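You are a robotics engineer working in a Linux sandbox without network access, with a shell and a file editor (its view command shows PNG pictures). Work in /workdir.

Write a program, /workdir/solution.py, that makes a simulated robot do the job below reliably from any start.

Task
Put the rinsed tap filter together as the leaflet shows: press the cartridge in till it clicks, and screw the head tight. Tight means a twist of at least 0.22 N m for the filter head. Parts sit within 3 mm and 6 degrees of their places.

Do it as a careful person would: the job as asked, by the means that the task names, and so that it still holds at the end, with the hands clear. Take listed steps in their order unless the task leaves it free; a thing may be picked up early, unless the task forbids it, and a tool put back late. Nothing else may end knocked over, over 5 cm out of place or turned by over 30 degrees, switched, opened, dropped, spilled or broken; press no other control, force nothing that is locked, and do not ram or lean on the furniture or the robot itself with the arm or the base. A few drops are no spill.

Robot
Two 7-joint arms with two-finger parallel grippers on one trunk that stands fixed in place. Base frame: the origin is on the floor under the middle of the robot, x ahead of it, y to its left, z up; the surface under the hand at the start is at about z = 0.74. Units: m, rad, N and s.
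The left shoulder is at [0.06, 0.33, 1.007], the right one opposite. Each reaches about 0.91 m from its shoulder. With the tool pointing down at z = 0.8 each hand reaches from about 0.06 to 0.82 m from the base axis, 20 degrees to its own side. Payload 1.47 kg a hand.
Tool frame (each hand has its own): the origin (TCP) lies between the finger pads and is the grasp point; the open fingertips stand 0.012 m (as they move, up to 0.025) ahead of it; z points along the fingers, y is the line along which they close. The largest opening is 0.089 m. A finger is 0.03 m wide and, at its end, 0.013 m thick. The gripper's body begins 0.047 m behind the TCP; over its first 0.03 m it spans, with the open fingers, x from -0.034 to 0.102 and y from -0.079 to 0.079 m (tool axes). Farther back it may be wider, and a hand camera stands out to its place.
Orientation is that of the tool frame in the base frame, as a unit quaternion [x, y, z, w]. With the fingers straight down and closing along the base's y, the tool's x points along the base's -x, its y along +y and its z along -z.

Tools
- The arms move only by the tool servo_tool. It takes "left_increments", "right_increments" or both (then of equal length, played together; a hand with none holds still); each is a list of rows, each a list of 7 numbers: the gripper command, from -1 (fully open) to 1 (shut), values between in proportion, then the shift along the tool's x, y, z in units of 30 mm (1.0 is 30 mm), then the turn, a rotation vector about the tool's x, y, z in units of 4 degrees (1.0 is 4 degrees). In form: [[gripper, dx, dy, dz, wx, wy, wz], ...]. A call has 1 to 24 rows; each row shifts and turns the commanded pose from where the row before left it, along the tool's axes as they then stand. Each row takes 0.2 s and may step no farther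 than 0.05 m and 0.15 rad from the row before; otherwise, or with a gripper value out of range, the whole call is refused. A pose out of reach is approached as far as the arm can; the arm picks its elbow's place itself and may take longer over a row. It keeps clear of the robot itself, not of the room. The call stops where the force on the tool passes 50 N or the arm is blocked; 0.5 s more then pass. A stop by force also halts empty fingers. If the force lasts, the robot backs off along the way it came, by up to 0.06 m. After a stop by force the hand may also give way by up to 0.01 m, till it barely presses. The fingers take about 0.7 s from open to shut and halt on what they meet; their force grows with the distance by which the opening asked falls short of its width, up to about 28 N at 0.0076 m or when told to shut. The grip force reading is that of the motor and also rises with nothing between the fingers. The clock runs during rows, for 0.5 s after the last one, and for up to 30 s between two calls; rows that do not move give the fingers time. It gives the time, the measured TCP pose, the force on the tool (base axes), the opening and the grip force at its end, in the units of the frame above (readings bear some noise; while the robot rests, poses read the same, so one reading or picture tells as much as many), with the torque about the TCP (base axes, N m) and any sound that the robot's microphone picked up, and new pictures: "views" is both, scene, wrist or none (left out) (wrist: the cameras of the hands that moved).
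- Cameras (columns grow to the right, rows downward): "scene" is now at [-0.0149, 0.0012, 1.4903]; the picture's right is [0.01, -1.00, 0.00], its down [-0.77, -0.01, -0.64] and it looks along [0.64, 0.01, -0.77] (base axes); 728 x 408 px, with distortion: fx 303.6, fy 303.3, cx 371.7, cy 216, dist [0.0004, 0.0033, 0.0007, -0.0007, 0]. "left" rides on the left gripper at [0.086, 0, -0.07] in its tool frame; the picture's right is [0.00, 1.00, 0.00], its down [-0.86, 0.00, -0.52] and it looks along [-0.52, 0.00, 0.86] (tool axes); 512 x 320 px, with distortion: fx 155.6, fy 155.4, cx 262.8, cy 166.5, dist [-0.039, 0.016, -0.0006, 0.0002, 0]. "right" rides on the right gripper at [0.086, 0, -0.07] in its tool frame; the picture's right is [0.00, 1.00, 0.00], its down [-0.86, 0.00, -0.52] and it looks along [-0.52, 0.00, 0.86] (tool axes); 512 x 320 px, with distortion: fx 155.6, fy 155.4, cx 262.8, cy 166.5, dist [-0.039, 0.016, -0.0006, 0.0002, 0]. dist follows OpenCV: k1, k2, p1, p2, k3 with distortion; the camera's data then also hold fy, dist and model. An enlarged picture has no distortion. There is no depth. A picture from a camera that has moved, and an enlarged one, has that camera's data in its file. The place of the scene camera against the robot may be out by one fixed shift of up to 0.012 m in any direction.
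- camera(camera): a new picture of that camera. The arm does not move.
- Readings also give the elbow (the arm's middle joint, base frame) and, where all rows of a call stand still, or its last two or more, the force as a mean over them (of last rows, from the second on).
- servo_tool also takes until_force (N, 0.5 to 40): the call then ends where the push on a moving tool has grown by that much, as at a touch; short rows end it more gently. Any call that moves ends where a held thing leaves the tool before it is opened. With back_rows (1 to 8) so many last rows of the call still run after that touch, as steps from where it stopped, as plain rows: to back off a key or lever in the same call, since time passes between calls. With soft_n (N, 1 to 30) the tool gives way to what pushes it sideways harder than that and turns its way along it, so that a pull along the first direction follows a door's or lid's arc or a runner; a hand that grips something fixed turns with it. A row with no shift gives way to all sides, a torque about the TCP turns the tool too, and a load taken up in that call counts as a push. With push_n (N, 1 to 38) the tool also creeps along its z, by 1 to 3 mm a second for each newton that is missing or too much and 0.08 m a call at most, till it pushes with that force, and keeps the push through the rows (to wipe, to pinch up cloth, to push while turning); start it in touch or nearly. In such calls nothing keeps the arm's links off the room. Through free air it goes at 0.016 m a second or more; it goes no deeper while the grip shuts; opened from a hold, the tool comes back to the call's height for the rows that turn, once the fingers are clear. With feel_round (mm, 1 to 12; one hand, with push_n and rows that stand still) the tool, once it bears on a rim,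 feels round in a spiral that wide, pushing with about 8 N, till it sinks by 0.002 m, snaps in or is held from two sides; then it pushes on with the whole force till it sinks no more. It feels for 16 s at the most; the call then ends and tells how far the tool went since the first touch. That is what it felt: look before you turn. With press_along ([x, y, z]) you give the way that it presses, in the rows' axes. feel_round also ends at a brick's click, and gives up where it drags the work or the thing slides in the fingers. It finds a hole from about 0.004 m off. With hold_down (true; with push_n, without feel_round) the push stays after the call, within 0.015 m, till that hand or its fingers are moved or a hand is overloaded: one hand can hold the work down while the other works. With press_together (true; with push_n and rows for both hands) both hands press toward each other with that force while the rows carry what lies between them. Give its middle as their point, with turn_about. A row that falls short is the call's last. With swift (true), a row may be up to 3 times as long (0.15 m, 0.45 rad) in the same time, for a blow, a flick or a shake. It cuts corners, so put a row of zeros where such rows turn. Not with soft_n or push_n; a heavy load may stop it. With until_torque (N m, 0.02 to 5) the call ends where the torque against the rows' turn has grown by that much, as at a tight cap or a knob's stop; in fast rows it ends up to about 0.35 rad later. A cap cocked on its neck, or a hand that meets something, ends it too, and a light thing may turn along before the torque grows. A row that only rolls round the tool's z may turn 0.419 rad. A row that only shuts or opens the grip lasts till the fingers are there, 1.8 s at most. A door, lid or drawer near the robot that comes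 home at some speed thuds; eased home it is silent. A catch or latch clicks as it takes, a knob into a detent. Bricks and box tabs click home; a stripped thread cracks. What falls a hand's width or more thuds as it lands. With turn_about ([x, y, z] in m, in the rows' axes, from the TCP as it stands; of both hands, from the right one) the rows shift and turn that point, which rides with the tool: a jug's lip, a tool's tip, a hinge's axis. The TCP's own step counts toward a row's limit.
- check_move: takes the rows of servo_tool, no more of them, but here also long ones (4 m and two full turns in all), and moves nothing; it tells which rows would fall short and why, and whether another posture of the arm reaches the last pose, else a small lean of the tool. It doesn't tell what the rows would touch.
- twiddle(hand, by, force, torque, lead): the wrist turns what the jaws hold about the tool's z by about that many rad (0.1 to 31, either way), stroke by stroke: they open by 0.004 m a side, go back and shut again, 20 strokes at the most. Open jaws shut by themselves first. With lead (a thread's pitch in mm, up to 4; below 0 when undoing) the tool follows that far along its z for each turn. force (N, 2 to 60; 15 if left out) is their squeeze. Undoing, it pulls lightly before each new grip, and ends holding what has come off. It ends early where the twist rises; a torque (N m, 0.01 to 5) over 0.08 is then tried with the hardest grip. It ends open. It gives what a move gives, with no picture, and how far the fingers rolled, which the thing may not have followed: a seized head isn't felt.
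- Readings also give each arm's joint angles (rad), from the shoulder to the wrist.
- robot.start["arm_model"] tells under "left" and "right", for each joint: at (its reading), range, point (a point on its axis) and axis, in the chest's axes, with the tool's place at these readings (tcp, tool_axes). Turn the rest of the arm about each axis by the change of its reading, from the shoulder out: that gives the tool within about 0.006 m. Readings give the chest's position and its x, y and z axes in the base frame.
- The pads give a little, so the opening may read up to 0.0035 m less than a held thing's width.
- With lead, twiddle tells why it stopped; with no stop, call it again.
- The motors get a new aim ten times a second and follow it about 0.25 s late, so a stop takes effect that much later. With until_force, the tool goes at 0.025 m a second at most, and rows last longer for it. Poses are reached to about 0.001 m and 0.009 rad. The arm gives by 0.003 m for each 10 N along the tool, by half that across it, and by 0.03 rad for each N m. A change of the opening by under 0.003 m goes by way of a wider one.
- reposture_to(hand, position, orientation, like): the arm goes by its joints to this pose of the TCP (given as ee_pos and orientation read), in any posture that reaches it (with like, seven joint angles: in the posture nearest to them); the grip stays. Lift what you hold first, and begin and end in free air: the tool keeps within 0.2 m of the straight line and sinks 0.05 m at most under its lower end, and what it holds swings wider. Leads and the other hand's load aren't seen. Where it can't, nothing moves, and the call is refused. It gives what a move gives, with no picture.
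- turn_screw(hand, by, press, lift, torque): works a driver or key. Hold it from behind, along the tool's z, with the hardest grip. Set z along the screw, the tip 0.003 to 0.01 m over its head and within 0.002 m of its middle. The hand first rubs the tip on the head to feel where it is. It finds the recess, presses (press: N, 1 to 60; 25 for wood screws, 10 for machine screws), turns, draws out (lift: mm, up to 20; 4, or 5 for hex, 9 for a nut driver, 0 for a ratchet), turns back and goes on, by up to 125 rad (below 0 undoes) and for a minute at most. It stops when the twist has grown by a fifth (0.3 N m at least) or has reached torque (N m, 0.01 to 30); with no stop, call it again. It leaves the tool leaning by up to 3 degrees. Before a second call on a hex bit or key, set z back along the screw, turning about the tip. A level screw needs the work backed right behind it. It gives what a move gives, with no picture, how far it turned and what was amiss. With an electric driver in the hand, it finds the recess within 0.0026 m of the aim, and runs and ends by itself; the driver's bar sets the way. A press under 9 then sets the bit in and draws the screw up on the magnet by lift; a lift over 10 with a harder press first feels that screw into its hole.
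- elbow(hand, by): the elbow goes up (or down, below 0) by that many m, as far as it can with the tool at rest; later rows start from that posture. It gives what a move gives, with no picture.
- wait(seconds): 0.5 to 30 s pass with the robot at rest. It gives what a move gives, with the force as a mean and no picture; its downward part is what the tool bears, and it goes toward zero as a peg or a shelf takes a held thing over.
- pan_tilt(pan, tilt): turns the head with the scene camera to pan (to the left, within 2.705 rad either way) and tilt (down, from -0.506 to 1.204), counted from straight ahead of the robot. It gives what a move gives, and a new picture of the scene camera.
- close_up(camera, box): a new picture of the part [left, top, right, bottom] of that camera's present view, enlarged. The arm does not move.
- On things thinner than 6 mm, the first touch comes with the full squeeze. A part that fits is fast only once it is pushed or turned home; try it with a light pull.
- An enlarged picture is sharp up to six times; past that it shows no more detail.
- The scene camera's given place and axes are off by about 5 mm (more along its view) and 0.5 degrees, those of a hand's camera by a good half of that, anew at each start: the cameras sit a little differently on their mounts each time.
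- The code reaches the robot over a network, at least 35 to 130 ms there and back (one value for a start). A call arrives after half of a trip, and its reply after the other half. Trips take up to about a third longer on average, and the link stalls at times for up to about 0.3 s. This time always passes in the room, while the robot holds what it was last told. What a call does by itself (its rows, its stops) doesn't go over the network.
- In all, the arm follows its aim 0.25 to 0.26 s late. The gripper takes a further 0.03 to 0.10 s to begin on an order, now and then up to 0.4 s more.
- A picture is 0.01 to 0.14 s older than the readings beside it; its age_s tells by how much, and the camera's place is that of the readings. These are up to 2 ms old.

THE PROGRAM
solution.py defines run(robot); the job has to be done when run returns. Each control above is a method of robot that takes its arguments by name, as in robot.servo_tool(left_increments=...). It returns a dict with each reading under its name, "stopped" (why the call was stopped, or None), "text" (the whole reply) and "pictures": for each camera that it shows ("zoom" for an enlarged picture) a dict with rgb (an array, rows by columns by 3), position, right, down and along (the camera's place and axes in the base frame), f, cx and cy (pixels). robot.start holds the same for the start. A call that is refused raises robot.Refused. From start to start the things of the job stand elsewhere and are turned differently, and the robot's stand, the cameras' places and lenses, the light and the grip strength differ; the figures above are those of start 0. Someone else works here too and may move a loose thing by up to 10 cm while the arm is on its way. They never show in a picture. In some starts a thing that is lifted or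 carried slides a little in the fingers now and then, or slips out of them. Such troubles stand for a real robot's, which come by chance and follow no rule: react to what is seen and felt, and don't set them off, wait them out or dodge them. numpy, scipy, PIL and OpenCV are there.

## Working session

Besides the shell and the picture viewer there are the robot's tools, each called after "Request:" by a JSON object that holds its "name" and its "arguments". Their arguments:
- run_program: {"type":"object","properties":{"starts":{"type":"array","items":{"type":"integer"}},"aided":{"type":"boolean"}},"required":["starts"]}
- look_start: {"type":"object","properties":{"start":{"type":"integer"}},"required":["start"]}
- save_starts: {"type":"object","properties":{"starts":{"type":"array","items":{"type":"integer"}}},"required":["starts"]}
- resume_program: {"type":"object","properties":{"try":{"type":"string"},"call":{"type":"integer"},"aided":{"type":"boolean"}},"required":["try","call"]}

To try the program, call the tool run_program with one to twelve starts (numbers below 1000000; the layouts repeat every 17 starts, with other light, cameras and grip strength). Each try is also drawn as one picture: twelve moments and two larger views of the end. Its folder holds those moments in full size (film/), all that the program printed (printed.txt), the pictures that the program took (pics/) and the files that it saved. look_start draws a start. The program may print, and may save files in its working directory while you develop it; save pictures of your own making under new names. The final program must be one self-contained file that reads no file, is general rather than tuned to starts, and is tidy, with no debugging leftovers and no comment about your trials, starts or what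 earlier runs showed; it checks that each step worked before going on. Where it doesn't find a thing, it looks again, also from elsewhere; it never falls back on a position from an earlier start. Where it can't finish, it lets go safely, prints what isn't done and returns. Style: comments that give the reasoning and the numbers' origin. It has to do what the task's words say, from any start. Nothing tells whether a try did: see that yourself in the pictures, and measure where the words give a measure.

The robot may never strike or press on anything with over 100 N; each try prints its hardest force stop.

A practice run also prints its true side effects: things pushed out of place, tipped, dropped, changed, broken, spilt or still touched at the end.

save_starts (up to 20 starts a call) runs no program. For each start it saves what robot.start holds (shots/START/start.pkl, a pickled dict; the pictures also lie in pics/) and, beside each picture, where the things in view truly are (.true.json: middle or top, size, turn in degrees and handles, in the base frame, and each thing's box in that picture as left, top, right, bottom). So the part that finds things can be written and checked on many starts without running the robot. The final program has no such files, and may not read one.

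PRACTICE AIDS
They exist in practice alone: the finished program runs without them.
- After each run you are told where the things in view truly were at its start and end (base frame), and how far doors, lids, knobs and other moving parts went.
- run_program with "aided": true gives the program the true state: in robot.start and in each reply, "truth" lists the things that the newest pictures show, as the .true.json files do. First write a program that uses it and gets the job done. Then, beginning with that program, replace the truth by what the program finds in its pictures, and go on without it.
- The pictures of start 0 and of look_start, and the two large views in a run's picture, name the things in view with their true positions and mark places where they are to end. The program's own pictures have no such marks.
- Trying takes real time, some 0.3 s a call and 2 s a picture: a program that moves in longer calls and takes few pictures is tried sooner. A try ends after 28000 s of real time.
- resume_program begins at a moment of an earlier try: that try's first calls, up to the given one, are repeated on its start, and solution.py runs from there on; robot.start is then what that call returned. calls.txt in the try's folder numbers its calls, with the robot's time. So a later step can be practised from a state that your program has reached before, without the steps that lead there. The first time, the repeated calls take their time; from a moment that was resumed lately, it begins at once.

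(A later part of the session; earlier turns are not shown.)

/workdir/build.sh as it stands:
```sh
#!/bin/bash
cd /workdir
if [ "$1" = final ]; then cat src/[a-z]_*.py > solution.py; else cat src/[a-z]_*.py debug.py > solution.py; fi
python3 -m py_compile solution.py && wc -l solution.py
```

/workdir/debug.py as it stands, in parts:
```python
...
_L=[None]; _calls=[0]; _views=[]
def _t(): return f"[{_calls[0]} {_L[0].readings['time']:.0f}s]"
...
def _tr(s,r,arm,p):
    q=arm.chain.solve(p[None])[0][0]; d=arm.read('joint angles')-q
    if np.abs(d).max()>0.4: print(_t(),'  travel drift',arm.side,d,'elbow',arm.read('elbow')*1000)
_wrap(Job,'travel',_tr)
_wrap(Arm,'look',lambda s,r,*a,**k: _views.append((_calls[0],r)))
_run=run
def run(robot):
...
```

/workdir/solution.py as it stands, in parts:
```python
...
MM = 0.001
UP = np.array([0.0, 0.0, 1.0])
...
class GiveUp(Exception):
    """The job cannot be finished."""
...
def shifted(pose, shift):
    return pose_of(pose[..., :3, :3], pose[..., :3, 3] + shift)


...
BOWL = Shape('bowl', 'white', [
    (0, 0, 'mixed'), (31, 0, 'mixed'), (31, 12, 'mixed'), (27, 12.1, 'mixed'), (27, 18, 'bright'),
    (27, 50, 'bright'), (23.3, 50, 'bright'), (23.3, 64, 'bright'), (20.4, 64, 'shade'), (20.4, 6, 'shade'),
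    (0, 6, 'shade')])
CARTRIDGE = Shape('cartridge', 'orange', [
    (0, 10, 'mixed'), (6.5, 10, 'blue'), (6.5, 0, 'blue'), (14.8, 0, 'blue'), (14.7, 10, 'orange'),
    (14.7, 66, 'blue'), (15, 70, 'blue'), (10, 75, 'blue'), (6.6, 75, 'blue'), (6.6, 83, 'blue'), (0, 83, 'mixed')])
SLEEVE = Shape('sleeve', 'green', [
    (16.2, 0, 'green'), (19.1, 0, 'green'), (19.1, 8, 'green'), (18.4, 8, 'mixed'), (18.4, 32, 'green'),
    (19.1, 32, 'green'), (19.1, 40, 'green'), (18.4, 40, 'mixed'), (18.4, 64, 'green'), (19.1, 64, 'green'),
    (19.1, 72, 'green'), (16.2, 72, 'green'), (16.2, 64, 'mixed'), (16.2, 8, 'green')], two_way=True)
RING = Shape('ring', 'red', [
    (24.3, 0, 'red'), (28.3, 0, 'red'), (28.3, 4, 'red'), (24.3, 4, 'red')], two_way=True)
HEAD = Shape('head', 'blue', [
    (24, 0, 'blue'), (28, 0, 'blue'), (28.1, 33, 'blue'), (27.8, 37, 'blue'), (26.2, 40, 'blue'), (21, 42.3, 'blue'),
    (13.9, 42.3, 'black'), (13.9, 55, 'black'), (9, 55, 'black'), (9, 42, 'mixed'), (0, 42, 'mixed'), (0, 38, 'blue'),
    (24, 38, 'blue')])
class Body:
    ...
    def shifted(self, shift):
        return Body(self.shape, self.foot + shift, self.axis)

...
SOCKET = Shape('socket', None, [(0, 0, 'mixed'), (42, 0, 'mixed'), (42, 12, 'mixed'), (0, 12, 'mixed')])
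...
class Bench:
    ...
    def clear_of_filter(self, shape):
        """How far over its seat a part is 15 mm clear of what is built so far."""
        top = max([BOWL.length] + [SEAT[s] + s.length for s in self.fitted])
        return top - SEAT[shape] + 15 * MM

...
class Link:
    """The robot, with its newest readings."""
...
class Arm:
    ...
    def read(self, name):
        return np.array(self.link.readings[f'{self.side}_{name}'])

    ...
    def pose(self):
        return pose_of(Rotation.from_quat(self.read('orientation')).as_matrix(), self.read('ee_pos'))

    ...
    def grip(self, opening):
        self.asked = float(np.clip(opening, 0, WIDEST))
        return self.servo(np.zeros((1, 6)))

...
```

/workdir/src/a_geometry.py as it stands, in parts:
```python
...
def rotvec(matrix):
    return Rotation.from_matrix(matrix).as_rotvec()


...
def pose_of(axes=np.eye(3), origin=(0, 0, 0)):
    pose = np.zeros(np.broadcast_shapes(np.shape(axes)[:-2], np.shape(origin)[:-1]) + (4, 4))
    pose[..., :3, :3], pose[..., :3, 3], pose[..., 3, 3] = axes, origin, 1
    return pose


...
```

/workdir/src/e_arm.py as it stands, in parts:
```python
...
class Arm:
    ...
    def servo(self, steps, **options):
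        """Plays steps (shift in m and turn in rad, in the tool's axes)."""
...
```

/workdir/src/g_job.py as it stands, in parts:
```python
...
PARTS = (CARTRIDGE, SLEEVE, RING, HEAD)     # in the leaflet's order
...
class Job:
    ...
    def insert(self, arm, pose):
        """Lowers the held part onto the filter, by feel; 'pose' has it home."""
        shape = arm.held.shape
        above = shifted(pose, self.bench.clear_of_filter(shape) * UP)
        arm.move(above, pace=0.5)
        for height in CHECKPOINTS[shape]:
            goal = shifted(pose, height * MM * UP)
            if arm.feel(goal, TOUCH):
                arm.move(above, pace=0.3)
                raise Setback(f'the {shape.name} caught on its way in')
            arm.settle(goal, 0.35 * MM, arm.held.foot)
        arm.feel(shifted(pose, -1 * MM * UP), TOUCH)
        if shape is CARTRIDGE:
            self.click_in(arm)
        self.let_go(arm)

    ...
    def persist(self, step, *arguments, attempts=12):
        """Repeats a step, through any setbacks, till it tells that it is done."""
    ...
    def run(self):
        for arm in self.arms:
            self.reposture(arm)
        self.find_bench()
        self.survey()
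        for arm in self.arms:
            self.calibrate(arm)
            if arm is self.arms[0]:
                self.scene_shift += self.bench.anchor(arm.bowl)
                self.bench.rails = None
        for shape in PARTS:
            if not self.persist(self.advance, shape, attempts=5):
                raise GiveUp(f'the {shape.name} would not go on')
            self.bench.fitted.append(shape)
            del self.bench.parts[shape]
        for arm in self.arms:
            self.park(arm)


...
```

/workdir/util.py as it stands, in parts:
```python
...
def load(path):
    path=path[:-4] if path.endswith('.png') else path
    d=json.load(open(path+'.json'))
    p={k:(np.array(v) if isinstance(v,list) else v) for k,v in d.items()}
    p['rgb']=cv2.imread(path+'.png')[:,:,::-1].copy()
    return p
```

```bash
cd /workdir && grep -v -e " spot " -e "drift" runs/020_start3/printed.txt | cut -c1-230 | head -75
```

```text
[4 8s] bench 0.54 bowl mid[566.3  38.3 782. ] tilt0.0 leaflet [777.6 151.2] -3.5
[20 45s] calib right bowl mid[554.   39.5 781.6] tilt0.0  ERR[-1.  -0.5 -0.4] truetilt 0 [ 3.3  1.1 -5.6 -3.8 -0.7  1.9] [ 99.3 100.  103.8]
[39 83s] calib left bowl mid[555.6  40.5 781.7] tilt0.0  ERR[ 0.6  0.5 -0.3] truetilt 0 [-0.   1.3 -2.4 -1.7  5.4 -1.9] [101.  100.  104.7]
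[42 91s] GRASP cartridge left [662.2   8.3 835.7] lean 1 q[ 0.5  0.9  0.   1.1  0.   1.2 -0.1]
[46 100s] examine left [0.9] cartridge mid[661.9  10.3 791.3] tilt0.2  ERR[0.9 0.3 0.3] truetilt 0 | from bowl [106.4 -30.3  -5.8]
[48 104s]   feel False z837.2 miss[ 0.3  1.3 -1.7] rot[ 0.3 -0.2 -0.1] F[-0.5  0.1 -0.1]
[52 107s]   settle miss[ 0.3  0.3 -0.2] rot[ 0.1 -0.3  0.3] F[ 0.8  0.8 -0.8]
[53 108s]   feel False z835.2 miss[-0.1 -1.7 -0.7] rot[ 0.   0.4 -0.3] F[ 0.2  0.1 -0.2]
[54 109s] took cartridge 29.7 28.2
[55 110s] DELIVER fit left [555.7  38.8 841.4] lean 0 q[ 0.5  0.5  0.   1.8  0.   0.9 -0.1]
[58 115s] hold [0.88] foot [-1.4 -1.9 86.3] axis [-0.2  0.6] moved [-0.7  0.   0.5] 0.4  ERR[ 0.4  1.1 -0.3] truetilt 1 open 0.03 27.6
[60 119s]   feel False z857.3 miss[-0.2  0.5 -0.7] rot[-0.1 -0.2 -0.1] F[0.1 0.1 0. ]
[65 122s]   settle miss[ 0.5  0.1 -0.3] rot[-0.1  0.3  0.3] F[-0.3 -0.4  0. ]
[66 124s]   feel True z846.3 miss[-0.7  0.2  5.3] rot[-0.1 -0.5 -0.3] F[-0.2 -0.2  0. ]
[67 126s]    !! servo_tool heard: snap
[68 128s]   press 15 None z841.8 [ 1.  -0.7  1.1]
[76 139s] INSPECT left [0.9, 0.9, 0.83, 0.84] rise 0.6 square True cartridge mid[555.3  40.  797.8] tilt1.2  ERR[ 0.3  1.  -0.2] truetilt 1 top off [ 0.4 -1. ]
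[78 145s] GRASP sleeve left [462.2 183.5 835.7] lean 2 q[ 0.3  0.1  0.   2.3  0.   0.8 -0.1]
[82 151s] examine left [0.87] sleeve mid[463.1 182.1 787.1] tilt0.3  ERR[1.1 0.1 1.1] truetilt 0 | from bowl [-92.5 141.4  -4.6]
[84 155s]   feel False z839.2 miss[ 0.6 -0.3 -0.3] rot[-0.3 -0.1  0. ] F[ 0.5  0.5 -0.7]
[84 155s]   settle miss[ 0.6 -0.3 -0.3] rot[-0.3 -0.1  0. ] F[ 0.5  0.5 -0.7]
[85 156s]   feel False z837.5 miss[0.2 0.4 1. ] rot[0.3 0.4 0. ] F[-0.3  0.4 -1.3]
Trying again: the fingers missed the sleeve.
[90 162s] GRASP sleeve right [476.4  98.  835.2] lean 1 q[0.8 0.6 0.  1.6 0.  0.9 0.1]
[95 175s] examine right [0.88] sleeve mid[476.3  97.3 786.6] tilt0.3  ERR[-0.7  0.3  0.6] truetilt 0 | from bowl [-77.7  57.9  -5.1]
[97 179s]   feel False z839.4 miss[-1.   0.   0.5] rot[-0.2  0.   0.3] F[0.5 0.2 0.1]
[101 182s]   settle miss[ 0.4 -0.6  0.2] rot[0.3 0.1 0.3] F[ 0.7 -0.8  1.2]
[102 183s]   feel False z836.0 miss[-0.1  0.4  0.1] rot[-0.3 -0.4 -0.2] F[ 0.2  0.4 -0.4]
[103 185s] took sleeve 38.4 27.4
[104 186s] DELIVER fit right [553.4  40.1 841. ] lean 1 q[ 0.6  0.6  0.   1.5 -0.   1.   0.1]
[107 189s] hold [0.88] foot [ 0.4  0.6 84.7] axis [-0.1 -0.7] moved [ 0.3 -0.2 -0.7] 1.2  ERR[-0.2 -0.5  0.9] truetilt 1 open 0.038 27.6
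[109 192s]   feel False z918.0 miss[ 0.9 -1.2 -0.3] rot[-0.  -0.1  0.2] F[ 0.3 -0.5 -0.3]
[114 196s]   settle miss[-0.   0.2  0.7] rot[-0.  -0.1  0.2] F[-0.2  0.4 -0.3]
[115 197s]   feel False z901.8 miss[ 0.8 -0.1 -0.5] rot[-0.  -0.1  0.2] F[ 0.4 -0.8  0.5]
[117 198s]   settle miss[ 0.2  0.1 -0.4] rot[-0.1  0.  -0.2] F[ 0.1 -0.5 -0.2]
[118 200s]   feel False z875.6 miss[ 0.5 -0.5  0.3] rot[0.  0.1 0.2] F[0.8 0.3 0.2]
[123 204s]   settle miss[-0.2  0.6  1.2] rot[-0.  -0.5  0.1] F[-0.7 -0.1  0.1]
[124 207s]   feel True z841.7 miss[1.3 0.1 2.4] rot[-0.   0.3 -0.1] F[ 0.4 -0.1  0.3]
[132 218s] INSPECT right [0.88, 0.91, 0.89, 0.89] rise 0.6 square True sleeve mid[554.3  39.6 792.3] tilt0.7  ERR[-0.7 -0.4  0.3] truetilt 0 top off [ 0.1 -0.3]
[134 225s] GRASP ring right [505.5 -81.8 781.5] lean 4 q[ 0.5  0.4  0.   2.2 -0.   0.5  0.2]
[138 231s] examine right [0.81] ring mid[509.3 -80.6 760.3] tilt0.3  ERR[-0.7 -0.6  0.3] truetilt 0 | from bowl [ -44.7 -120.1  -41.3]
[140 235s]   feel False z783.1 miss[ 1.  -0.6 -0.4] rot[ 0.2 -0.1  0.3] F[-0.6 -1.1 -0.1]
[143 238s]   settle miss[-0.2 -0.3 -0.1] rot[-0.2 -0.   0.1] F[ 0.2 -0.3 -1. ]
[144 238s]   feel False z781.0 miss[0.9 0.8 0.5] rot[-0.2 -0.   0.1] F[ 0.7 -0.5 -0.3]
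[145 240s] took ring 56.599999999999994 13.4
[146 241s] DELIVER fit right [554.4  40.4 822. ] lean 0 q[ 0.6  0.7  0.   1.5 -0.   0.9  0.1]
[149 245s] hold [0.95] foot [-0.7 -0.1 22.1] axis [-0.4  0.4] moved [ 0.  -0.5 -0.2] 0.5  ERR[-1.1 -0.4  0.5] truetilt 0 open 0.057 14.0
[151 248s]   feel False z839.0 miss[-0.6  0.8 -0.7] rot[-0.2  0.2  0.2] F[ 0.6 -0.1 -0.4]
[153 250s]   settle miss[ 0.1 -0.3  0.4] rot[0.3 0.3 0.2] F[-0.7 -0.1  0.2]
[154 251s]   feel True z835.5 miss[ 0.6  1.3 14.8] rot[ 0.2  0.1 -0.1] F[-0.1 -0.1 -0.5]
[162 262s] INSPECT right [0.85, 0.85, 0.86, 0.86] rise 8.6 square False ring mid[554.3  40.1 810.3] tilt17.1  ERR[-0.7 -0.9 -0.7] truetilt 18 top off [0.7 0.9]
[162 262s] GRASP ring left [557.5  43.1 824.8] lean 17 q[ 0.4  0.6  0.   1.6  0.3  1.1 -0. ]
[167 277s]   feel False z827.5 miss[-0.7 -1.4 -0.2] rot[ 0.1 -0.1  0.3] F[ 0.6 -0.2  0.6]
[168 278s]   settle miss[ 0.3 -0.3 -0.3] rot[-0.   0.   0.3] F[-0.6  0.3  0.3]
[169 279s]   feel False z824.3 miss[-0.5  0.1 -0.5] rot[ 0.1  0.4 -0.2] F[0.6 0.2 0.8]
[170 280s] took ring 55.800000000000004 13.2
[171 282s] DELIVER fit left [555.4  41.5 817.2] lean 0 q[ 0.5  0.5  0.   1.8  0.   0.8 -0.1]
[174 285s] hold [0.54, 0.55, 0.53, 0.55] foot [ 1.9 -0.1 17.3] axis [-1.9 -0.5] moved [ 1.1 -0.8 -0.2] 1.8  ERR[ 0.3 -0.3 -0.2] truetilt 2 open 0.056 13.4
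[176 288s]   feel True z840.3 miss[-0.7 -1.   5.2] rot[-0.  -0.2  0. ] F[ 0.3 -0.4 -0.2]
Trying again: the ring caught on its way in.
[177 289s] DELIVER fit left [554.3  41.  817.1] lean 2 q[ 0.5  0.5  0.   1.7 -0.   0.9  0. ]
[180 292s] hold [0.94] foot [ 1.8 -1.1 16.7] axis [-0.8 -0.9] moved [-0.  -1.  -0.7] 1.1  ERR[0.5 1.1 0. ] truetilt 1 open 0.056 13.1
[182 294s]   feel True z854.8 miss[-1.2 -0.9 20.4] rot[ 0.1 -0.  -0.1] F[ 0.4 -0.6  0.3]
Trying again: the ring caught on its way in.
[183 295s] DELIVER fit left [553.6  40.  816.4] lean 1 q[ 0.5  0.5  0.   1.8 -0.   0.9  0.1]
[186 297s] hold [0.93] foot [ 1.7 -0.6 17.1] axis [-0.9 -0.9] moved [-0.1  0.5  0.4] 0.1  ERR[0.8 0.7 0. ] truetilt 0 open 0.056 13.4
[188 300s]   feel True z855.6 miss[-0.2  0.  20.8] rot[-0.6 -0.1  0.1] F[ 0.2  0.5 -0.2]
Trying again: the ring caught on its way in.
[189 301s] DELIVER fit left [554.   40.5 816.8] lean 1 q[ 0.5  0.5  0.   1.8 -0.   0.9  0. ]
[192 303s] hold [0.93] foot [ 0.8 -1.1 15.6] axis [25.2 -5.4] moved [ 0.  -0.6 -1.3] 27.4  ERR[1.3 1.2 0.5] truetilt 28 open 0.056 12.3
[192 303s] DELIVER None 
Traceback (most recent call last):
  File "solution.py", line 1409, in run
    if not self.persist(self.advance, shape, attempts=5):
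           ~~~~~~~~~~~~^^^^^^^^^^^^^^^^^^^^^^^^^^^^^^^^^
```

View /workdir/runs/020_start3/film.png

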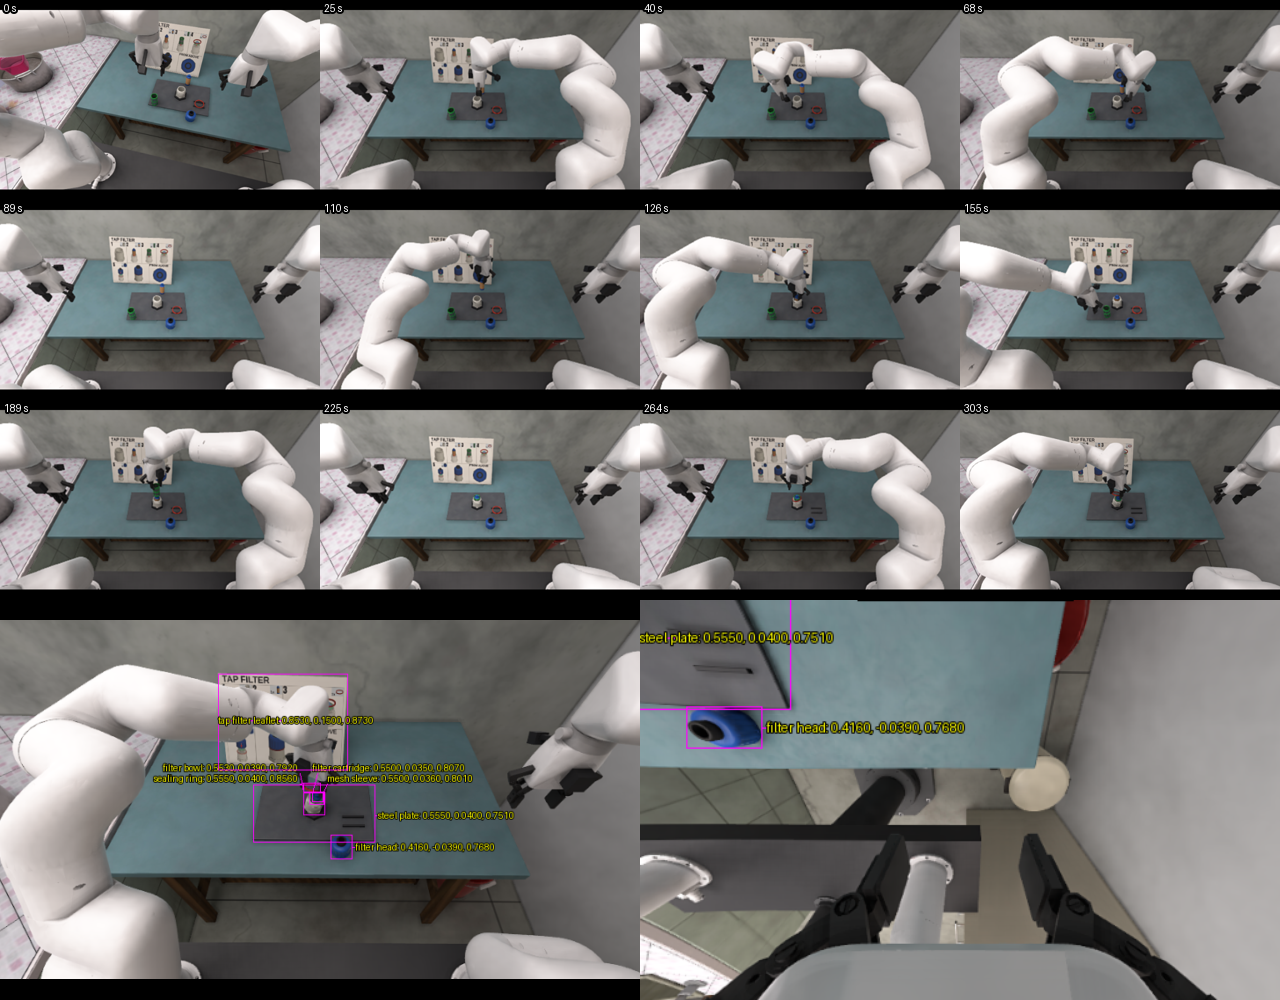

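```bash
cd /workdir && python3 - <<'EOF'
p='debug.py'; s=open(p).read()
s=s[:s.index('_run=run')]
s+='''
import io, base64, zlib
_SH={x.name:x for x in (BOWL,CARTRIDGE,SLEEVE,RING,HEAD,SOCKET)}
_states={}
class _P(pickle.Pickler):
    def persistent_id(s,o):
        if isinstance(o,Shape): return o.name
        if o is _L[0].robot: return 'robot'
        if isinstance(o,np.ndarray) and o.size>20000: return 'big'
def _snap(job):
    f=io.BytesIO(); _P(f).dump(job); _states[_calls[0]]=zlib.compress(f.getvalue())
def _restore(robot,data,call):
    class U(pickle.Unpickler):
        def persistent_load(s,k): return robot if k=='robot' else None if k=='big' else _SH[k]
    job=U(io.BytesIO(zlib.decompress(base64.b64decode(data)))).load()
    _L[0]=job.link; _calls[0]=call
    job.link.readings.update(robot.start)
    return job
def _before(name):
    f=getattr(Job,name)
    def g(self,*a,**k):
        _snap(self); return f(self,*a,**k)
    setattr(Job,name,g)
for _n in ('advance','insert','screw','deliver','take','set_down','lift'): _before(_n)
_run=run
def run(robot):
    try:
        if 'RESUME' in globals(): probe(_restore(robot,*RESUME))
        else: _run(robot)
    except Exception: traceback.print_exc(limit=-4,file=__import__('sys').stdout)
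    print(_t(),'END')
    pickle.dump(_states,open('states.pkl','wb'))
'''
open(p,'w').write(s)
EOF
cat > resume.py <<'EOF'
import sys,pickle,base64,glob,os
run,call,probe=sys.argv[1],int(sys.argv[2]),sys.argv[3]
S=pickle.load(open(glob.glob(f'runs/{run}_*/states.pkl')[0],'rb'))
if call not in S: print('have',sorted(S)); sys.exit(1)
os.system('./build.sh')
open('solution.py','a').write(f"\nRESUME=({base64.b64encode(S[call])!r},{call})\n"+open(probe).read())
EOF
python3 - <<'EOF'
p='/workdir/src/g_job.py'; s=open(p).read()
s=s.replace("""        for shape in PARTS:
            if not self.persist(self.advance, shape, attempts=5):""","""        self.assemble()

    def assemble(self):
        for shape in PARTS[len(self.bench.fitted):]:
            if not self.persist(self.advance, shape, attempts=5):""")
s=s.replace("""        shape = arm.held.shape
        above = shifted(pose, self.bench.clear_of_filter(shape) * UP)
""","""        shape = arm.held.shape
        if shape is RING: raise GiveUp('stop here')
        above = shifted(pose, self.bench.clear_of_filter(shape) * UP)
""")
open(p,'w').write(s)
EOF
./build.sh
```

```text
1512 solution.py
```

Request:
{"name": "run_program", "arguments": {"starts": [7], "aided": true}}

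```text
start 7: the program ran to its end; ended at 84 s after 39 calls; force stops 0; side effects: none; picture: runs/021_start7/film.png
truly, at the start (base frame, m): mesh sleeve middle [0.42, -0.106, 0.776], turned -42.0 degrees; sealing ring middle [0.51, -0.18, 0.76], turned -90.0 degrees; filter cartridge middle [0.651, -0.057, 0.791], turned 34.0 degrees; filter head middle [0.488, 0.044, 0.778], turned 68.0 degrees; filter bowl middle [0.555, -0.06, 0.782], turned -90.0 degrees; steel plate middle [0.555, -0.06, 0.751], turned -90.0 degrees
truly, at the end (base frame, m): mesh sleeve middle [0.42, -0.106, 0.776], turned -42.0 degrees; sealing ring middle [0.51, -0.18, 0.76], turned -90.0 degrees; filter cartridge middle [0.651, -0.057, 0.791], turned 34.0 degrees; filter head middle [0.488, 0.044, 0.778], turned 68.0 degrees; filter bowl middle [0.555, -0.06, 0.782], turned -90.0 degrees; steel plate middle [0.555, -0.06, 0.751], turned -90.0 degrees; tap filter leaflet middle [0.854, -0.008, 0.873], turned -107.0 degrees
[4 7s] bench 0.63 bowl mid[555.  -69.1 782. ] tilt0.0 leaflet [768.8   7.5] -17.4
[5 7s] spot cartridge True [0.81, 0.7, 0.46, 0.51] cartridge mid[651.5 -67.  791.8] tilt1.6  ERR[  0.5 -10.    0.8] truetilt 0
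[5 7s] spot sleeve True [0.82, 0.45, 0.48, 0.43] sleeve mid[ 417.7 -115.2  776.3] tilt0.9  ERR[-2.3 -9.2  0.3] truetilt 0
[5 7s] spot ring True [0.78] ring mid[ 512.5 -192.6  755.3] tilt6.7  ERR[  2.5 -12.6  -4.7] truetilt 0
[5 7s] spot head True [0.89, 0.76, 0.82, 0.78] head mid[486.5  36.7 777.8] tilt0.6  ERR[-1.5 -7.3 -0.2] truetilt 0
[6 25s]   travel drift right [-0.4  0.   0.4  0.  -0.2  0.   0.1] elbow [ 204.3 -294.7 1267.1]
[9 30s]   travel drift right [-0.6  0.1  0.7  0.  -0.4 -0.   0.3] elbow [ 264.5 -351.9 1222.9]
[12 34s]   travel drift right [-0.5  0.1  0.8 -0.  -0.5  0.1  0.2] elbow [ 273.  -289.8 1211.8]
[15 38s]   travel drift right [-0.6  0.2  0.8 -0.  -0.5  0.2  0.2] elbow [ 264.9 -271.7 1212.5]
[18 43s]   travel drift right [-1.   0.4  1.2 -0.  -0.8  0.2  0.5] elbow [ 274.6 -372.1 1209.9]
[20 44s] calib right bowl mid[555.9 -61.1 781.1] tilt0.0  ERR[ 0.9 -1.1 -0.9] truetilt 0 [-1.  -3.2  3.6 -1.2 -6.7  0.4] [100.1 100.  100.1]
[25 65s]   travel drift left [-0.3  0.   0.4 -0.  -0.3  0.   0.2] elbow [ 248.   234.4 1215.5]
[39 84s] calib left bowl mid[554.1 -59.7 780.3] tilt0.0  ERR[-0.9  0.3 -1.7] truetilt 0 [ 1.3 -0.8 -0.6 -0.4  0.4  0. ] [100.  100.  101.6]
Traceback (most recent call last):
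  File "solution.py", line 1413, in assemble
    if not self.persist(self.advance, shape, attempts=5):
           ~~~~~~~~~~~~^^^^^^^^^^^^^^^^^^^^^^^^^^^^^^^^^
  File "solution.py", line 1392, in persist
    if step(*arguments):
       ~~~~^^^^^^^^^^^^
  File "solution.py", line 1502, in g
    _snap(self); return f(self,*a,**k)
    ~~~~~^^^^^^
  File "solution.py", line 1491, in _snap
    f=io.BytesIO(); _P(f).dump(job); _states[_calls[0]]=zlib.compress(f.getvalue())
                    ~~~~~~~~~~^^^^^
_pickle.PicklingError: Can't pickle <class '<run_path>.Job'>: import of module '<run_path>' failed
[39 84s] END
```

```bash
cd /workdir && python3 - <<'EOF'
p='debug.py'; s=open(p).read()
s=s.replace("        if o is _L[0].robot: return 'robot'\n","        if o is _L[0].robot: return 'robot'\n        if isinstance(o,type) and globals().get(o.__name__) is o and o.__module__.startswith('<'): return '#'+o.__name__\n")
s=s.replace("None if k=='big' else _SH[k]","None if k=='big' else globals()[k[1:]] if k[0]=='#' else _SH[k]")
s=s.replace("    if np.abs(d).max()>0.4: print","    if np.abs(d).max()>0.9: print")
open(p,'w').write(s)
EOF
./build.sh
```

```text
1513 solution.py
```

Request:
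{"name": "run_program", "arguments": {"starts": [7], "aided": true}}

```text
start 7: the program ran to its end; ended at 225 s after 137 calls; force stops 0; side effects: filter seal is still touched; picture: runs/022_start7/film.png
truly, at the start (base frame, m): mesh sleeve middle [0.42, -0.106, 0.776], turned -42.0 degrees; sealing ring middle [0.51, -0.18, 0.76], turned -90.0 degrees; filter cartridge middle [0.651, -0.057, 0.791], turned 34.0 degrees; filter head middle [0.488, 0.044, 0.778], turned 68.0 degrees; filter bowl middle [0.555, -0.06, 0.782], turned -90.0 degrees; steel plate middle [0.555, -0.06, 0.751], turned -90.0 degrees
truly, at the end (base frame, m): mesh sleeve middle [0.555, -0.061, 0.792], turned -53.0 degrees; sealing ring middle [0.555, -0.06, 0.858], turned -59.0 degrees; filter cartridge middle [0.554, -0.06, 0.798], turned 38.0 degrees; filter head middle [0.488, 0.044, 0.778], turned 68.0 degrees; filter bowl middle [0.554, -0.06, 0.782], turned -90.0 degrees; steel plate middle [0.555, -0.06, 0.751], turned -90.0 degrees; tap filter leaflet middle [0.854, -0.008, 0.873], turned -107.0 degrees
. ]
[110 178s] INSPECT right [0.87, 0.86, 0.82, 0.81] rise 0.3 square True sleeve mid[555.9 -61.9 791.5] tilt0.2  ERR[ 0.9 -0.9 -0.5] truetilt 0 top off [ 0.  -0.6]
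[112 185s] spot ring True [0.8] ring mid[ 508.  -182.7  761.6] tilt5.7  ERR[-2.  -2.7  1.6] truetilt 0
[112 185s] spot head True [0.9] head mid[487.2  44.7 777. ] tilt0.7  ERR[-0.8  0.7 -1. ] truetilt 0
[112 185s] GRASP ring right [ 506.6 -183.3  776.7] lean 6 q[ 0.3  0.3  0.   2.3  0.   0.4 -1.4]
[116 193s] examine right [0.85] ring mid[ 510.9 -180.8  760.2] tilt0.2  ERR[ 0.9 -0.8  0.2] truetilt 0 | from bowl [ -44.8 -119.5  -41. ]
[118 197s]   feel False z780.6 miss[ 0.  -0.5  2.3] rot[-0.1 -0.1  0.4] F[-0.6  0.5 -0.1]
[118 197s]   settle miss[ 0.  -0.5  2.3] rot[-0.1 -0.1  0.4] F[-0.6  0.5 -0.1]
[119 198s]   feel False z774.4 miss[ 0.4  0.5 -0.9] rot[-0.1  0.1 -0.1] F[ 0.1 -0.2 -0.3]
Trying again: the fingers missed the ring.
[124 207s] spot ring True [0.82] ring mid[ 512.6 -184.   760.4] tilt2.7  ERR[-0.4 -3.   0.4] truetilt 0
[124 207s] spot head True [0.89] head mid[487.1  44.7 777. ] tilt0.7  ERR[-0.9  0.7 -1. ] truetilt 0
[124 207s] GRASP ring right [ 511.7 -183.9  780.5] lean 3 q[ 0.3  0.3  0.   2.3 -0.   0.5  0.5]
[128 213s] examine right [0.8] ring mid[ 514.8 -182.   759.8] tilt0.4  ERR[ 1.8 -1.  -0.2] truetilt 0 | from bowl [ -41.  -120.8  -41.4]
[130 217s]   feel False z783.1 miss[-0.3 -3.9  0.1] rot[ 0.1  0.1 -0.2] F[-0.3  0.4  0.8]
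[131 218s]   settle miss[-0.2 -0.7  0. ] rot[-0.4  0.1  0.3] F[-0.7  0.6 -0.2]
[132 218s]   feel False z779.7 miss[-0.3  0.2 -0.3] rot[ 0.1 -0.4 -0.2] F[-0.7  0.8 -0.1]
[133 220s] took ring 56.4 16.8
[134 221s] DELIVER fit right [555.6 -61.2 821.2] lean 1 q[0.5 0.5 0.  1.8 0.  0.8 0. ]
[137 225s] hold [0.95] foot [-0.6  1.5 20.1] axis [ 0.9 -4.9] moved [-0.6  1.1 -1.8] 4.7  ERR[ 1.4 -1.2 -0. ] truetilt 5 open 0.056 15.9
Traceback (most recent call last):
  File "solution.py", line 1503, in g
    _snap(self); return f(self,*a,**k)
                        ~^^^^^^^^^^^^^
  File "solution.py", line 1338, in deliver
    return (self.insert if purpose == 'fit' else self.set_down)(arm, pose)
           ~~~~~~~~~~~~~~~~~~~~~~~~~~~~~~~~~~~~~~~~~~~~~~~~~~~~^^^^^^^^^^^
  File "solution.py", line 1503, in g
    _snap(self); return f(self,*a,**k)
                        ~^^^^^^^^^^^^^
  File "solution.py", line 1309, in insert
    if shape is RING: raise GiveUp('stop here')
                      ^^^^^^^^^^^^^^^^^^^^^^^^^
<run_path>.GiveUp: stop here
[137 225s] END
```

```bash
cd /workdir && grep -v -e " spot " -e "drift" runs/022_start7/printed.txt | cut -c1-230 | head -45; python3 resume.py 022 0 x; ls runs/022_start7/pics | grep png | tail -8
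```

```text
[4 7s] bench 0.62 bowl mid[555.  -69.3 782. ] tilt0.0 leaflet [768.8   7. ] -17.3
[20 38s] calib right bowl mid[555.8 -61.3 781.2] tilt0.0  ERR[ 0.8 -1.3 -0.8] truetilt 0 [-0.9 -3.1  3.5 -2.1 -6.7 -0.8] [ 99.6 100.   99.2]
[39 78s] calib left bowl mid[554.1 -59.7 780.6] tilt0.0  ERR[-0.9  0.3 -1.4] truetilt 0 [ 0.9 -0.4 -0.8  0.8  2.4 -0.7] [100.3 100.  101.4]
[42 86s] GRASP cartridge right [653.4 -58.9 835.6] lean 2 q[0.4 0.8 0.  1.3 0.  1.1 0.1]
[46 93s] examine right [0.91] cartridge mid[652.  -58.1 790.7] tilt0.0  ERR[ 1.  -1.1 -0.3] truetilt 0 | from bowl [96.2  3.1 -6. ]
[48 97s]   feel False z835.9 miss[-2.1  2.  -2.4] rot[-0.1 -0.   0. ] F[-0.3  0.3  0.5]
[49 97s]   settle miss[-0.7 -0.1  0.1] rot[-0.1 -0.   0. ] F[-0.8 -0.2 -0.4]
[50 98s]   feel False z835.7 miss[-0.4 -0.   0.4] rot[ 0.5 -0.   0.1] F[0.8 0.9 0.2]
[51 99s] took cartridge 30.0 27.7
[52 101s] DELIVER fit right [555.5 -61.  841.5] lean 1 q[0.5 0.4 0.  1.8 0.  0.9 0.1]
[55 105s] hold [0.85] foot [-0.5  0.9 86.7] axis [0.2 0.3] moved [-0.3  0.4  0.4] 0.8  ERR[ 0.8 -1.5 -1.8] truetilt 1 open 0.03 27.9
[57 108s]   feel False z856.7 miss[-0.1 -0.5 -1.2] rot[-0.1 -0.2 -0. ] F[-0.1 -0.2 -0.4]
[62 112s]   settle miss[ 0.3 -0.3 -0.5] rot[0.1 0.3 0.1] F[-0.8  0.2 -1.5]
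[63 114s]   feel True z845.9 miss[1.  0.6 5. ] rot[ 0.1 -0.  -0.3] F[ 0.8  0.7 -1.3]
[64 116s]    !! servo_tool heard: snap
[65 117s]   press 15 None z841.7 [2.8 2.  1.1]
[73 128s] INSPECT right [0.89, 0.89, 0.82, 0.83] rise 0.6 square True cartridge mid[556.2 -61.  797.3] tilt1.4  ERR[ 1.2 -1.  -0.7] truetilt 1 top off [1.4 0.5]
[75 134s] GRASP sleeve right [ 419.3 -107.5  825. ] lean 2 q[ 0.5  0.1  0.   2.4  0.   0.7 -0. ]
[79 140s] examine right [0.77] sleeve mid[ 421.1 -107.2  775.8] tilt0.3  ERR[ 1.1 -1.2 -0.2] truetilt 0 | from bowl [-134.6  -46.1  -15.4]
[81 144s]   feel False z828.0 miss[ 0.5  1.5 -0.1] rot[ 0.2 -0.2 -0. ] F[-0.2  0.6  0.2]
[83 145s]   settle miss[-0.3  0.2  0.1] rot[-0.3  0.3 -0. ] F[ 0.6 -0.6 -0.1]
[84 146s]   feel False z825.0 miss[ 0.9  0.2 -0.1] rot[ 0.2 -0.2 -0. ] F[-0.9 -0.8 -0.5]
[85 148s] took sleeve 38.1 27.3
[86 149s] DELIVER fit right [556.8 -61.1 840.5] lean 0 q[0.5 0.5 0.  1.8 0.  0.9 0.1]
[89 154s] hold [0.8] foot [-0.2  1.8 85. ] axis [ 0.  -0.2] moved [ 1.1  1.9 -0.3] 0.3  ERR[ 2.  -1.2  0.5] truetilt 0 open 0.038 27.2
[91 156s]   feel False z917.8 miss[-0.2  0.8 -0.4] rot[ 0.1 -0.1  0. ] F[ 0.9 -0.9  0.4]
[92 157s]   settle miss[-0.2 -0.4 -0.1] rot[ 0.1 -0.1  0. ] F[ 0.1 -0.8  0.3]
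[93 158s]   feel False z901.4 miss[ 0.9  0.5 -0.8] rot[ 0.1 -0.   0. ] F[-0.1  0.  -0.3]
[95 160s]   settle miss[ 0.1  0.1 -0.3] rot[-0.1  0.1  0. ] F[ 0.1  0.4 -0.8]
[96 161s]   feel False z875.7 miss[-0.1  0.3  0.5] rot[0.1 0.1 0. ] F[ 0.1 -0.6  0.7]
[101 165s]   settle miss[-0.5  0.2 -0.9] rot[-0.3  0.1  0. ] F[ 0.5 -0.5 -0.4]
[102 167s]   feel True z841.4 miss[ 1.3 -0.9  2.2] rot[0.2 0.1 0. ] F[-0.4 -0.3  0. ]
[110 178s] INSPECT right [0.87, 0.86, 0.82, 0.81] rise 0.3 square True sleeve mid[555.9 -61.9 791.5] tilt0.2  ERR[ 0.9 -0.9 -0.5] truetilt 0 top off [ 0.  -0.6]
[112 185s] GRASP ring right [ 506.6 -183.3  776.7] lean 6 q[ 0.3  0.3  0.   2.3  0.   0.4 -1.4]
[116 193s] examine right [0.85] ring mid[ 510.9 -180.8  760.2] tilt0.2  ERR[ 0.9 -0.8  0.2] truetilt 0 | from bowl [ -44.8 -119.5  -41. ]
[118 197s]   feel False z780.6 miss[ 0.  -0.5  2.3] rot[-0.1 -0.1  0.4] F[-0.6  0.5 -0.1]
[118 197s]   settle miss[ 0.  -0.5  2.3] rot[-0.1 -0.1  0.4] F[-0.6  0.5 -0.1]
[119 198s]   feel False z774.4 miss[ 0.4  0.5 -0.9] rot[-0.1  0.1 -0.1] F[ 0.1 -0.2 -0.3]
Trying again: the fingers missed the ring.
[124 207s] GRASP ring right [ 511.7 -183.9  780.5] lean 3 q[ 0.3  0.3  0.   2.3 -0.   0.5  0.5]
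[128 213s] examine right [0.8] ring mid[ 514.8 -182.   759.8] tilt0.4  ERR[ 1.8 -1.  -0.2] truetilt 0 | from bowl [ -41.  -120.8  -41.4]
[130 217s]   feel False z783.1 miss[-0.3 -3.9  0.1] rot[ 0.1  0.1 -0.2] F[-0.3  0.4  0.8]
[131 218s]   settle miss[-0.2 -0.7  0. ] rot[-0.4  0.1  0.3] F[-0.7  0.6 -0.2]
[132 218s]   feel False z779.7 miss[-0.3  0.2 -0.3] rot[ 0.1 -0.4 -0.2] F[-0.7  0.8 -0.1]
[133 220s] took ring 56.4 16.8
have [39, 42, 51, 52, 55, 67, 73, 75, 85, 86, 89, 104, 110, 112, 122, 124, 133, 134, 137]
110_zoom.png
130_zoom.png
133_zoom.png
136_zoom.png
140_zoom.png
150_zoom.png
154_zoom.png
164_zoom.png
```

```bash
cd /workdir && cat > probe11.py <<'EOF'

def run(robot):
    np.set_printoptions(precision=1, suppress=True, linewidth=200)
    link=Link(robot)
    class A(Arm):
        def __init__(s,link,side):
            s.link,s.side,s.held=link,side,None; s.asked=0
    arm=A(link,'right')
    def tr(tag,r=None):
        r=link.call('camera',camera='right')
        print(tag,'tcp',arm.pose[:3,3]*1000,'F',arm.read('force'),arm.read('opening'),arm.read('grip_force'),[(t['centre'],t['tilt']) for t in r['truth'] if t['name'] in('sealing ring',)])
    tr('start')
    print(arm.pose[:3,:3])
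    for w in (62,57,54,51.6):
        arm.grip(w*MM); tr(w)
        link.call('close_up',camera='right',box=[160,130,360,255])
EOF
cat src/[a-f]_*.py probe11.py > solution.py
```

```text
(no output)
```

Request:
{"name": "resume_program", "arguments": {"try": "022_start7", "call": 119, "aided": true}}

```text
start 7: the program ran to its end; ended at 200 s after 13 calls; force stops 0; side effects: filter board is still touched; filter seal is still touched; picture: runs/023_start7/film.png
truly, at the start (base frame, m): mesh sleeve middle [0.42, -0.106, 0.776], turned -42.0 degrees; sealing ring middle [0.51, -0.18, 0.76], turned -90.0 degrees; filter cartridge middle [0.651, -0.057, 0.791], turned 34.0 degrees; filter head middle [0.488, 0.044, 0.778], turned 68.0 degrees; filter bowl middle [0.555, -0.06, 0.782], turned -90.0 degrees; steel plate middle [0.555, -0.06, 0.751], turned -90.0 degrees
truly, at the end (base frame, m): mesh sleeve middle [0.555, -0.061, 0.792], turned -53.0 degrees; sealing ring middle [0.511, -0.18, 0.761], turned -91.0 degrees; filter cartridge middle [0.554, -0.061, 0.798], turned 38.0 degrees; filter head middle [0.488, 0.044, 0.778], turned 68.0 degrees; filter bowl middle [0.555, -0.061, 0.782], turned -90.0 degrees; steel plate middle [0.555, -0.06, 0.751], turned -90.0 degrees; tap filter leaflet middle [0.854, -0.008, 0.873], turned -107.0 degrees
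start tcp [ 510.8 -180.3  772. ] F [-0.2 -0.4  0.1] 0.072 0.0 [([0.51, -0.18, 0.76], 0)]
[[-0.1  1.  -0. ]
 [ 1.   0.1 -0. ]
 [-0.  -0.  -1. ]]
62 tcp [ 510.8 -180.3  771.9] F [-0.4 -0.5 -0.2] 0.0621 0.0 [([0.51, -0.18, 0.76], 0)]
57 tcp [ 510.8 -180.3  772. ] F [0.  0.1 0. ] 0.0574 0.0 [([0.51, -0.18, 0.76], 0)]
54 tcp [ 511.2 -180.3  772.2] F [-0.2  0.4  2.8] 0.056 7.4 [([0.511, -0.18, 0.761], 2)]
51.6 tcp [ 511.3 -180.2  772.3] F [-0.5 -0.9  3.7] 0.056 13.3 [([0.511, -0.18, 0.761], 2)]
```

```bash
cd /workdir && cat > p12.py <<'EOF'
def probe(job):
    arm=job.arms[0]; link=job.link
    arm.servo(np.array([[0,0,-0.02,0,0,0]]*2)); link.call('wait',seconds=1)
    aim=arm.pose.copy()
    def show(tag):
        print(f"{tag:14s} t{link.readings['time']:.1f}",(arm.pose[:3,3]-aim[:3,3])*1000,np.degrees(rotvec(arm.pose[:3,:3]@aim[:3,:3].T)),np.round(arm.read('joint angles'),3).tolist())
    def go(v,n=1,waits=1,**k):
        nonlocal aim
        v=np.array(v)*MM
        arm.servo(np.array([[*(v/n),0,0,0]]*n),**k); aim=aim@pose_of(origin=v); show(f'{v*1000} {len(k)}')
        for i in range(waits): link.call('wait',seconds=0.5); show('   wait')
    go((0,0,20),4,2,until_force=4)
    go((0,0,20),4,2,until_force=4)
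    go((0,0,-40),4,2)
    go((0,0,20),4,2)
    for i in range(5): go((0,0,3),1,1,until_force=4)
    for i in range(4): go((0.4,0,0),1,0)
    for i in range(4): go((0,0.4,0),1,0)
    for i in range(3): go((0,0,2),1,0)
    for i in range(3): go((0,0,1),1,0)
EOF
python3 resume.py 022 137 p12.py
```

```text
1513 solution.py
```

Request:
{"name": "resume_program", "arguments": {"try": "022_start7", "call": 137}}

```text
start 7: the program ran to its end; ended at 259 s after 38 calls; force stops 0; side effects: filter seal is still touched; picture: runs/024_start7/film.png
truly, at the start (base frame, m): mesh sleeve middle [0.42, -0.106, 0.776], turned -42.0 degrees; sealing ring middle [0.51, -0.18, 0.76], turned -90.0 degrees; filter cartridge middle [0.651, -0.057, 0.791], turned 34.0 degrees; filter head middle [0.488, 0.044, 0.778], turned 68.0 degrees; filter bowl middle [0.555, -0.06, 0.782], turned -90.0 degrees; steel plate middle [0.555, -0.06, 0.751], turned -90.0 degrees
truly, at the end (base frame, m): mesh sleeve middle [0.555, -0.061, 0.792], turned -53.0 degrees; sealing ring middle [0.554, -0.063, 0.852], turned -58.0 degrees; filter cartridge middle [0.554, -0.061, 0.798], turned 38.0 degrees; filter head middle [0.488, 0.044, 0.778], turned 68.0 degrees; filter bowl middle [0.555, -0.061, 0.782], turned -90.0 degrees; steel plate middle [0.555, -0.06, 0.751], turned -90.0 degrees; tap filter leaflet middle [0.854, -0.008, 0.873], turned -107.0 degrees
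, 0.068]
   wait        t239.9 [-0.4  1.   0.7] [0. 0. 0.] [0.365, 0.372, 0.152, 1.778, -0.063, 0.984, 0.068]
[0. 0. 3.] 1   t240.7 [-0.5  1.1  0.4] [0. 0. 0.] [0.365, 0.375, 0.152, 1.782, -0.063, 0.976, 0.07]
   wait        t241.7 [-0.5  1.1  0.6] [0. 0. 0.] [0.365, 0.375, 0.152, 1.782, -0.063, 0.976, 0.07]
[0. 0. 3.] 1   t242.4 [0.7 1.3 0.2] [0. 0. 0.] [0.365, 0.384, 0.15, 1.78, -0.065, 0.97, 0.07]
   wait        t243.5 [0.5 1.3 0.3] [0. 0. 0.] [0.365, 0.382, 0.15, 1.78, -0.065, 0.97, 0.07]
[0. 0. 3.] 1   t244.2 [-0.3  1.   1.1] [0. 0. 0.] [0.365, 0.384, 0.152, 1.787, -0.065, 0.963, 0.07]
   wait        t245.3 [-0.3  1.   1.1] [0. 0. 0.] [0.365, 0.384, 0.152, 1.787, -0.065, 0.963, 0.07]
[0. 0. 3.] 1   t246.0 [-0.2  1.1  1.2] [0. 0. 0.] [0.365, 0.387, 0.15, 1.791, -0.066, 0.956, 0.072]
   wait        t247.1 [-0.2  1.1  1.3] [0. 0. 0.] [0.365, 0.387, 0.15, 1.791, -0.066, 0.956, 0.072]
[0. 0. 3.] 1   t247.8 [1.1 1.3 0.1] [0. 0. 0.] [0.365, 0.396, 0.15, 1.789, -0.066, 0.948, 0.072]
   wait        t248.8 [0.9 1.3 0.2] [0. 0. 0.] [0.365, 0.396, 0.15, 1.789, -0.066, 0.948, 0.072]
[0.4 0.  0. ] 0 t249.6 [0.6 1.1 0.1] [0. 0. 0.] [0.365, 0.396, 0.15, 1.789, -0.066, 0.948, 0.072]
[0.4 0.  0. ] 0 t250.3 [ 1.1  0.9 -0.3] [-0.   0.1  0. ] [0.365, 0.4, 0.15, 1.785, -0.068, 0.951, 0.07]
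[0.4 0.  0. ] 0 t251.1 [ 0.8  0.7 -0.3] [0. 0. 0.] [0.365, 0.4, 0.15, 1.785, -0.068, 0.949, 0.07]
[0.4 0.  0. ] 0 t251.8 [ 0.5  0.5 -0.2] [0. 0. 0.] [0.365, 0.4, 0.15, 1.785, -0.068, 0.949, 0.07]
[0.  0.4 0. ] 0 t252.6 [ 1.3  0.8 -0.3] [0. 0. 0.] [0.365, 0.401, 0.148, 1.782, -0.068, 0.951, 0.07]
[0.  0.4 0. ] 0 t253.3 [ 1.1  1.2 -0.1] [0. 0. 0.] [0.365, 0.401, 0.148, 1.782, -0.068, 0.951, 0.07]
[0.  0.4 0. ] 0 t254.1 [ 1.1  0.4 -0.2] [0. 0. 0.] [0.363, 0.4, 0.148, 1.784, -0.066, 0.949, 0.068]
[0.  0.4 0. ] 0 t254.8 [1.7 1.  0.9] [0. 0. 0.] [0.363, 0.401, 0.148, 1.778, -0.066, 0.955, 0.066]
[0. 0. 2.] 0   t255.5 [1.3 0.9 0.1] [0. 0. 0.] [0.363, 0.403, 0.148, 1.785, -0.068, 0.946, 0.068]
[0. 0. 2.] 0   t256.3 [ 1.2 -0.   0.1] [0. 0. 0.] [0.361, 0.405, 0.148, 1.789, -0.068, 0.941, 0.066]
[0. 0. 2.] 0   t257.0 [ 0.8 -0.2 -0.4] [0. 0. 0.] [0.363, 0.408, 0.148, 1.792, -0.068, 0.935, 0.066]
[0. 0. 1.] 0   t257.8 [ 0.9 -0.1  0.9] [0. 0. 0.] [0.363, 0.407, 0.148, 1.792, -0.068, 0.935, 0.066]
[0. 0. 1.] 0   t258.5 [0.8 0.  0.9] [0. 0. 0.] [0.363, 0.408, 0.148, 1.792, -0.068, 0.934, 0.066]
[0. 0. 1.] 0   t259.3 [1.  0.9 0.9] [0. 0. 0.] [0.365, 0.412, 0.148, 1.792, -0.07, 0.93, 0.07]
[175 259s] END
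```

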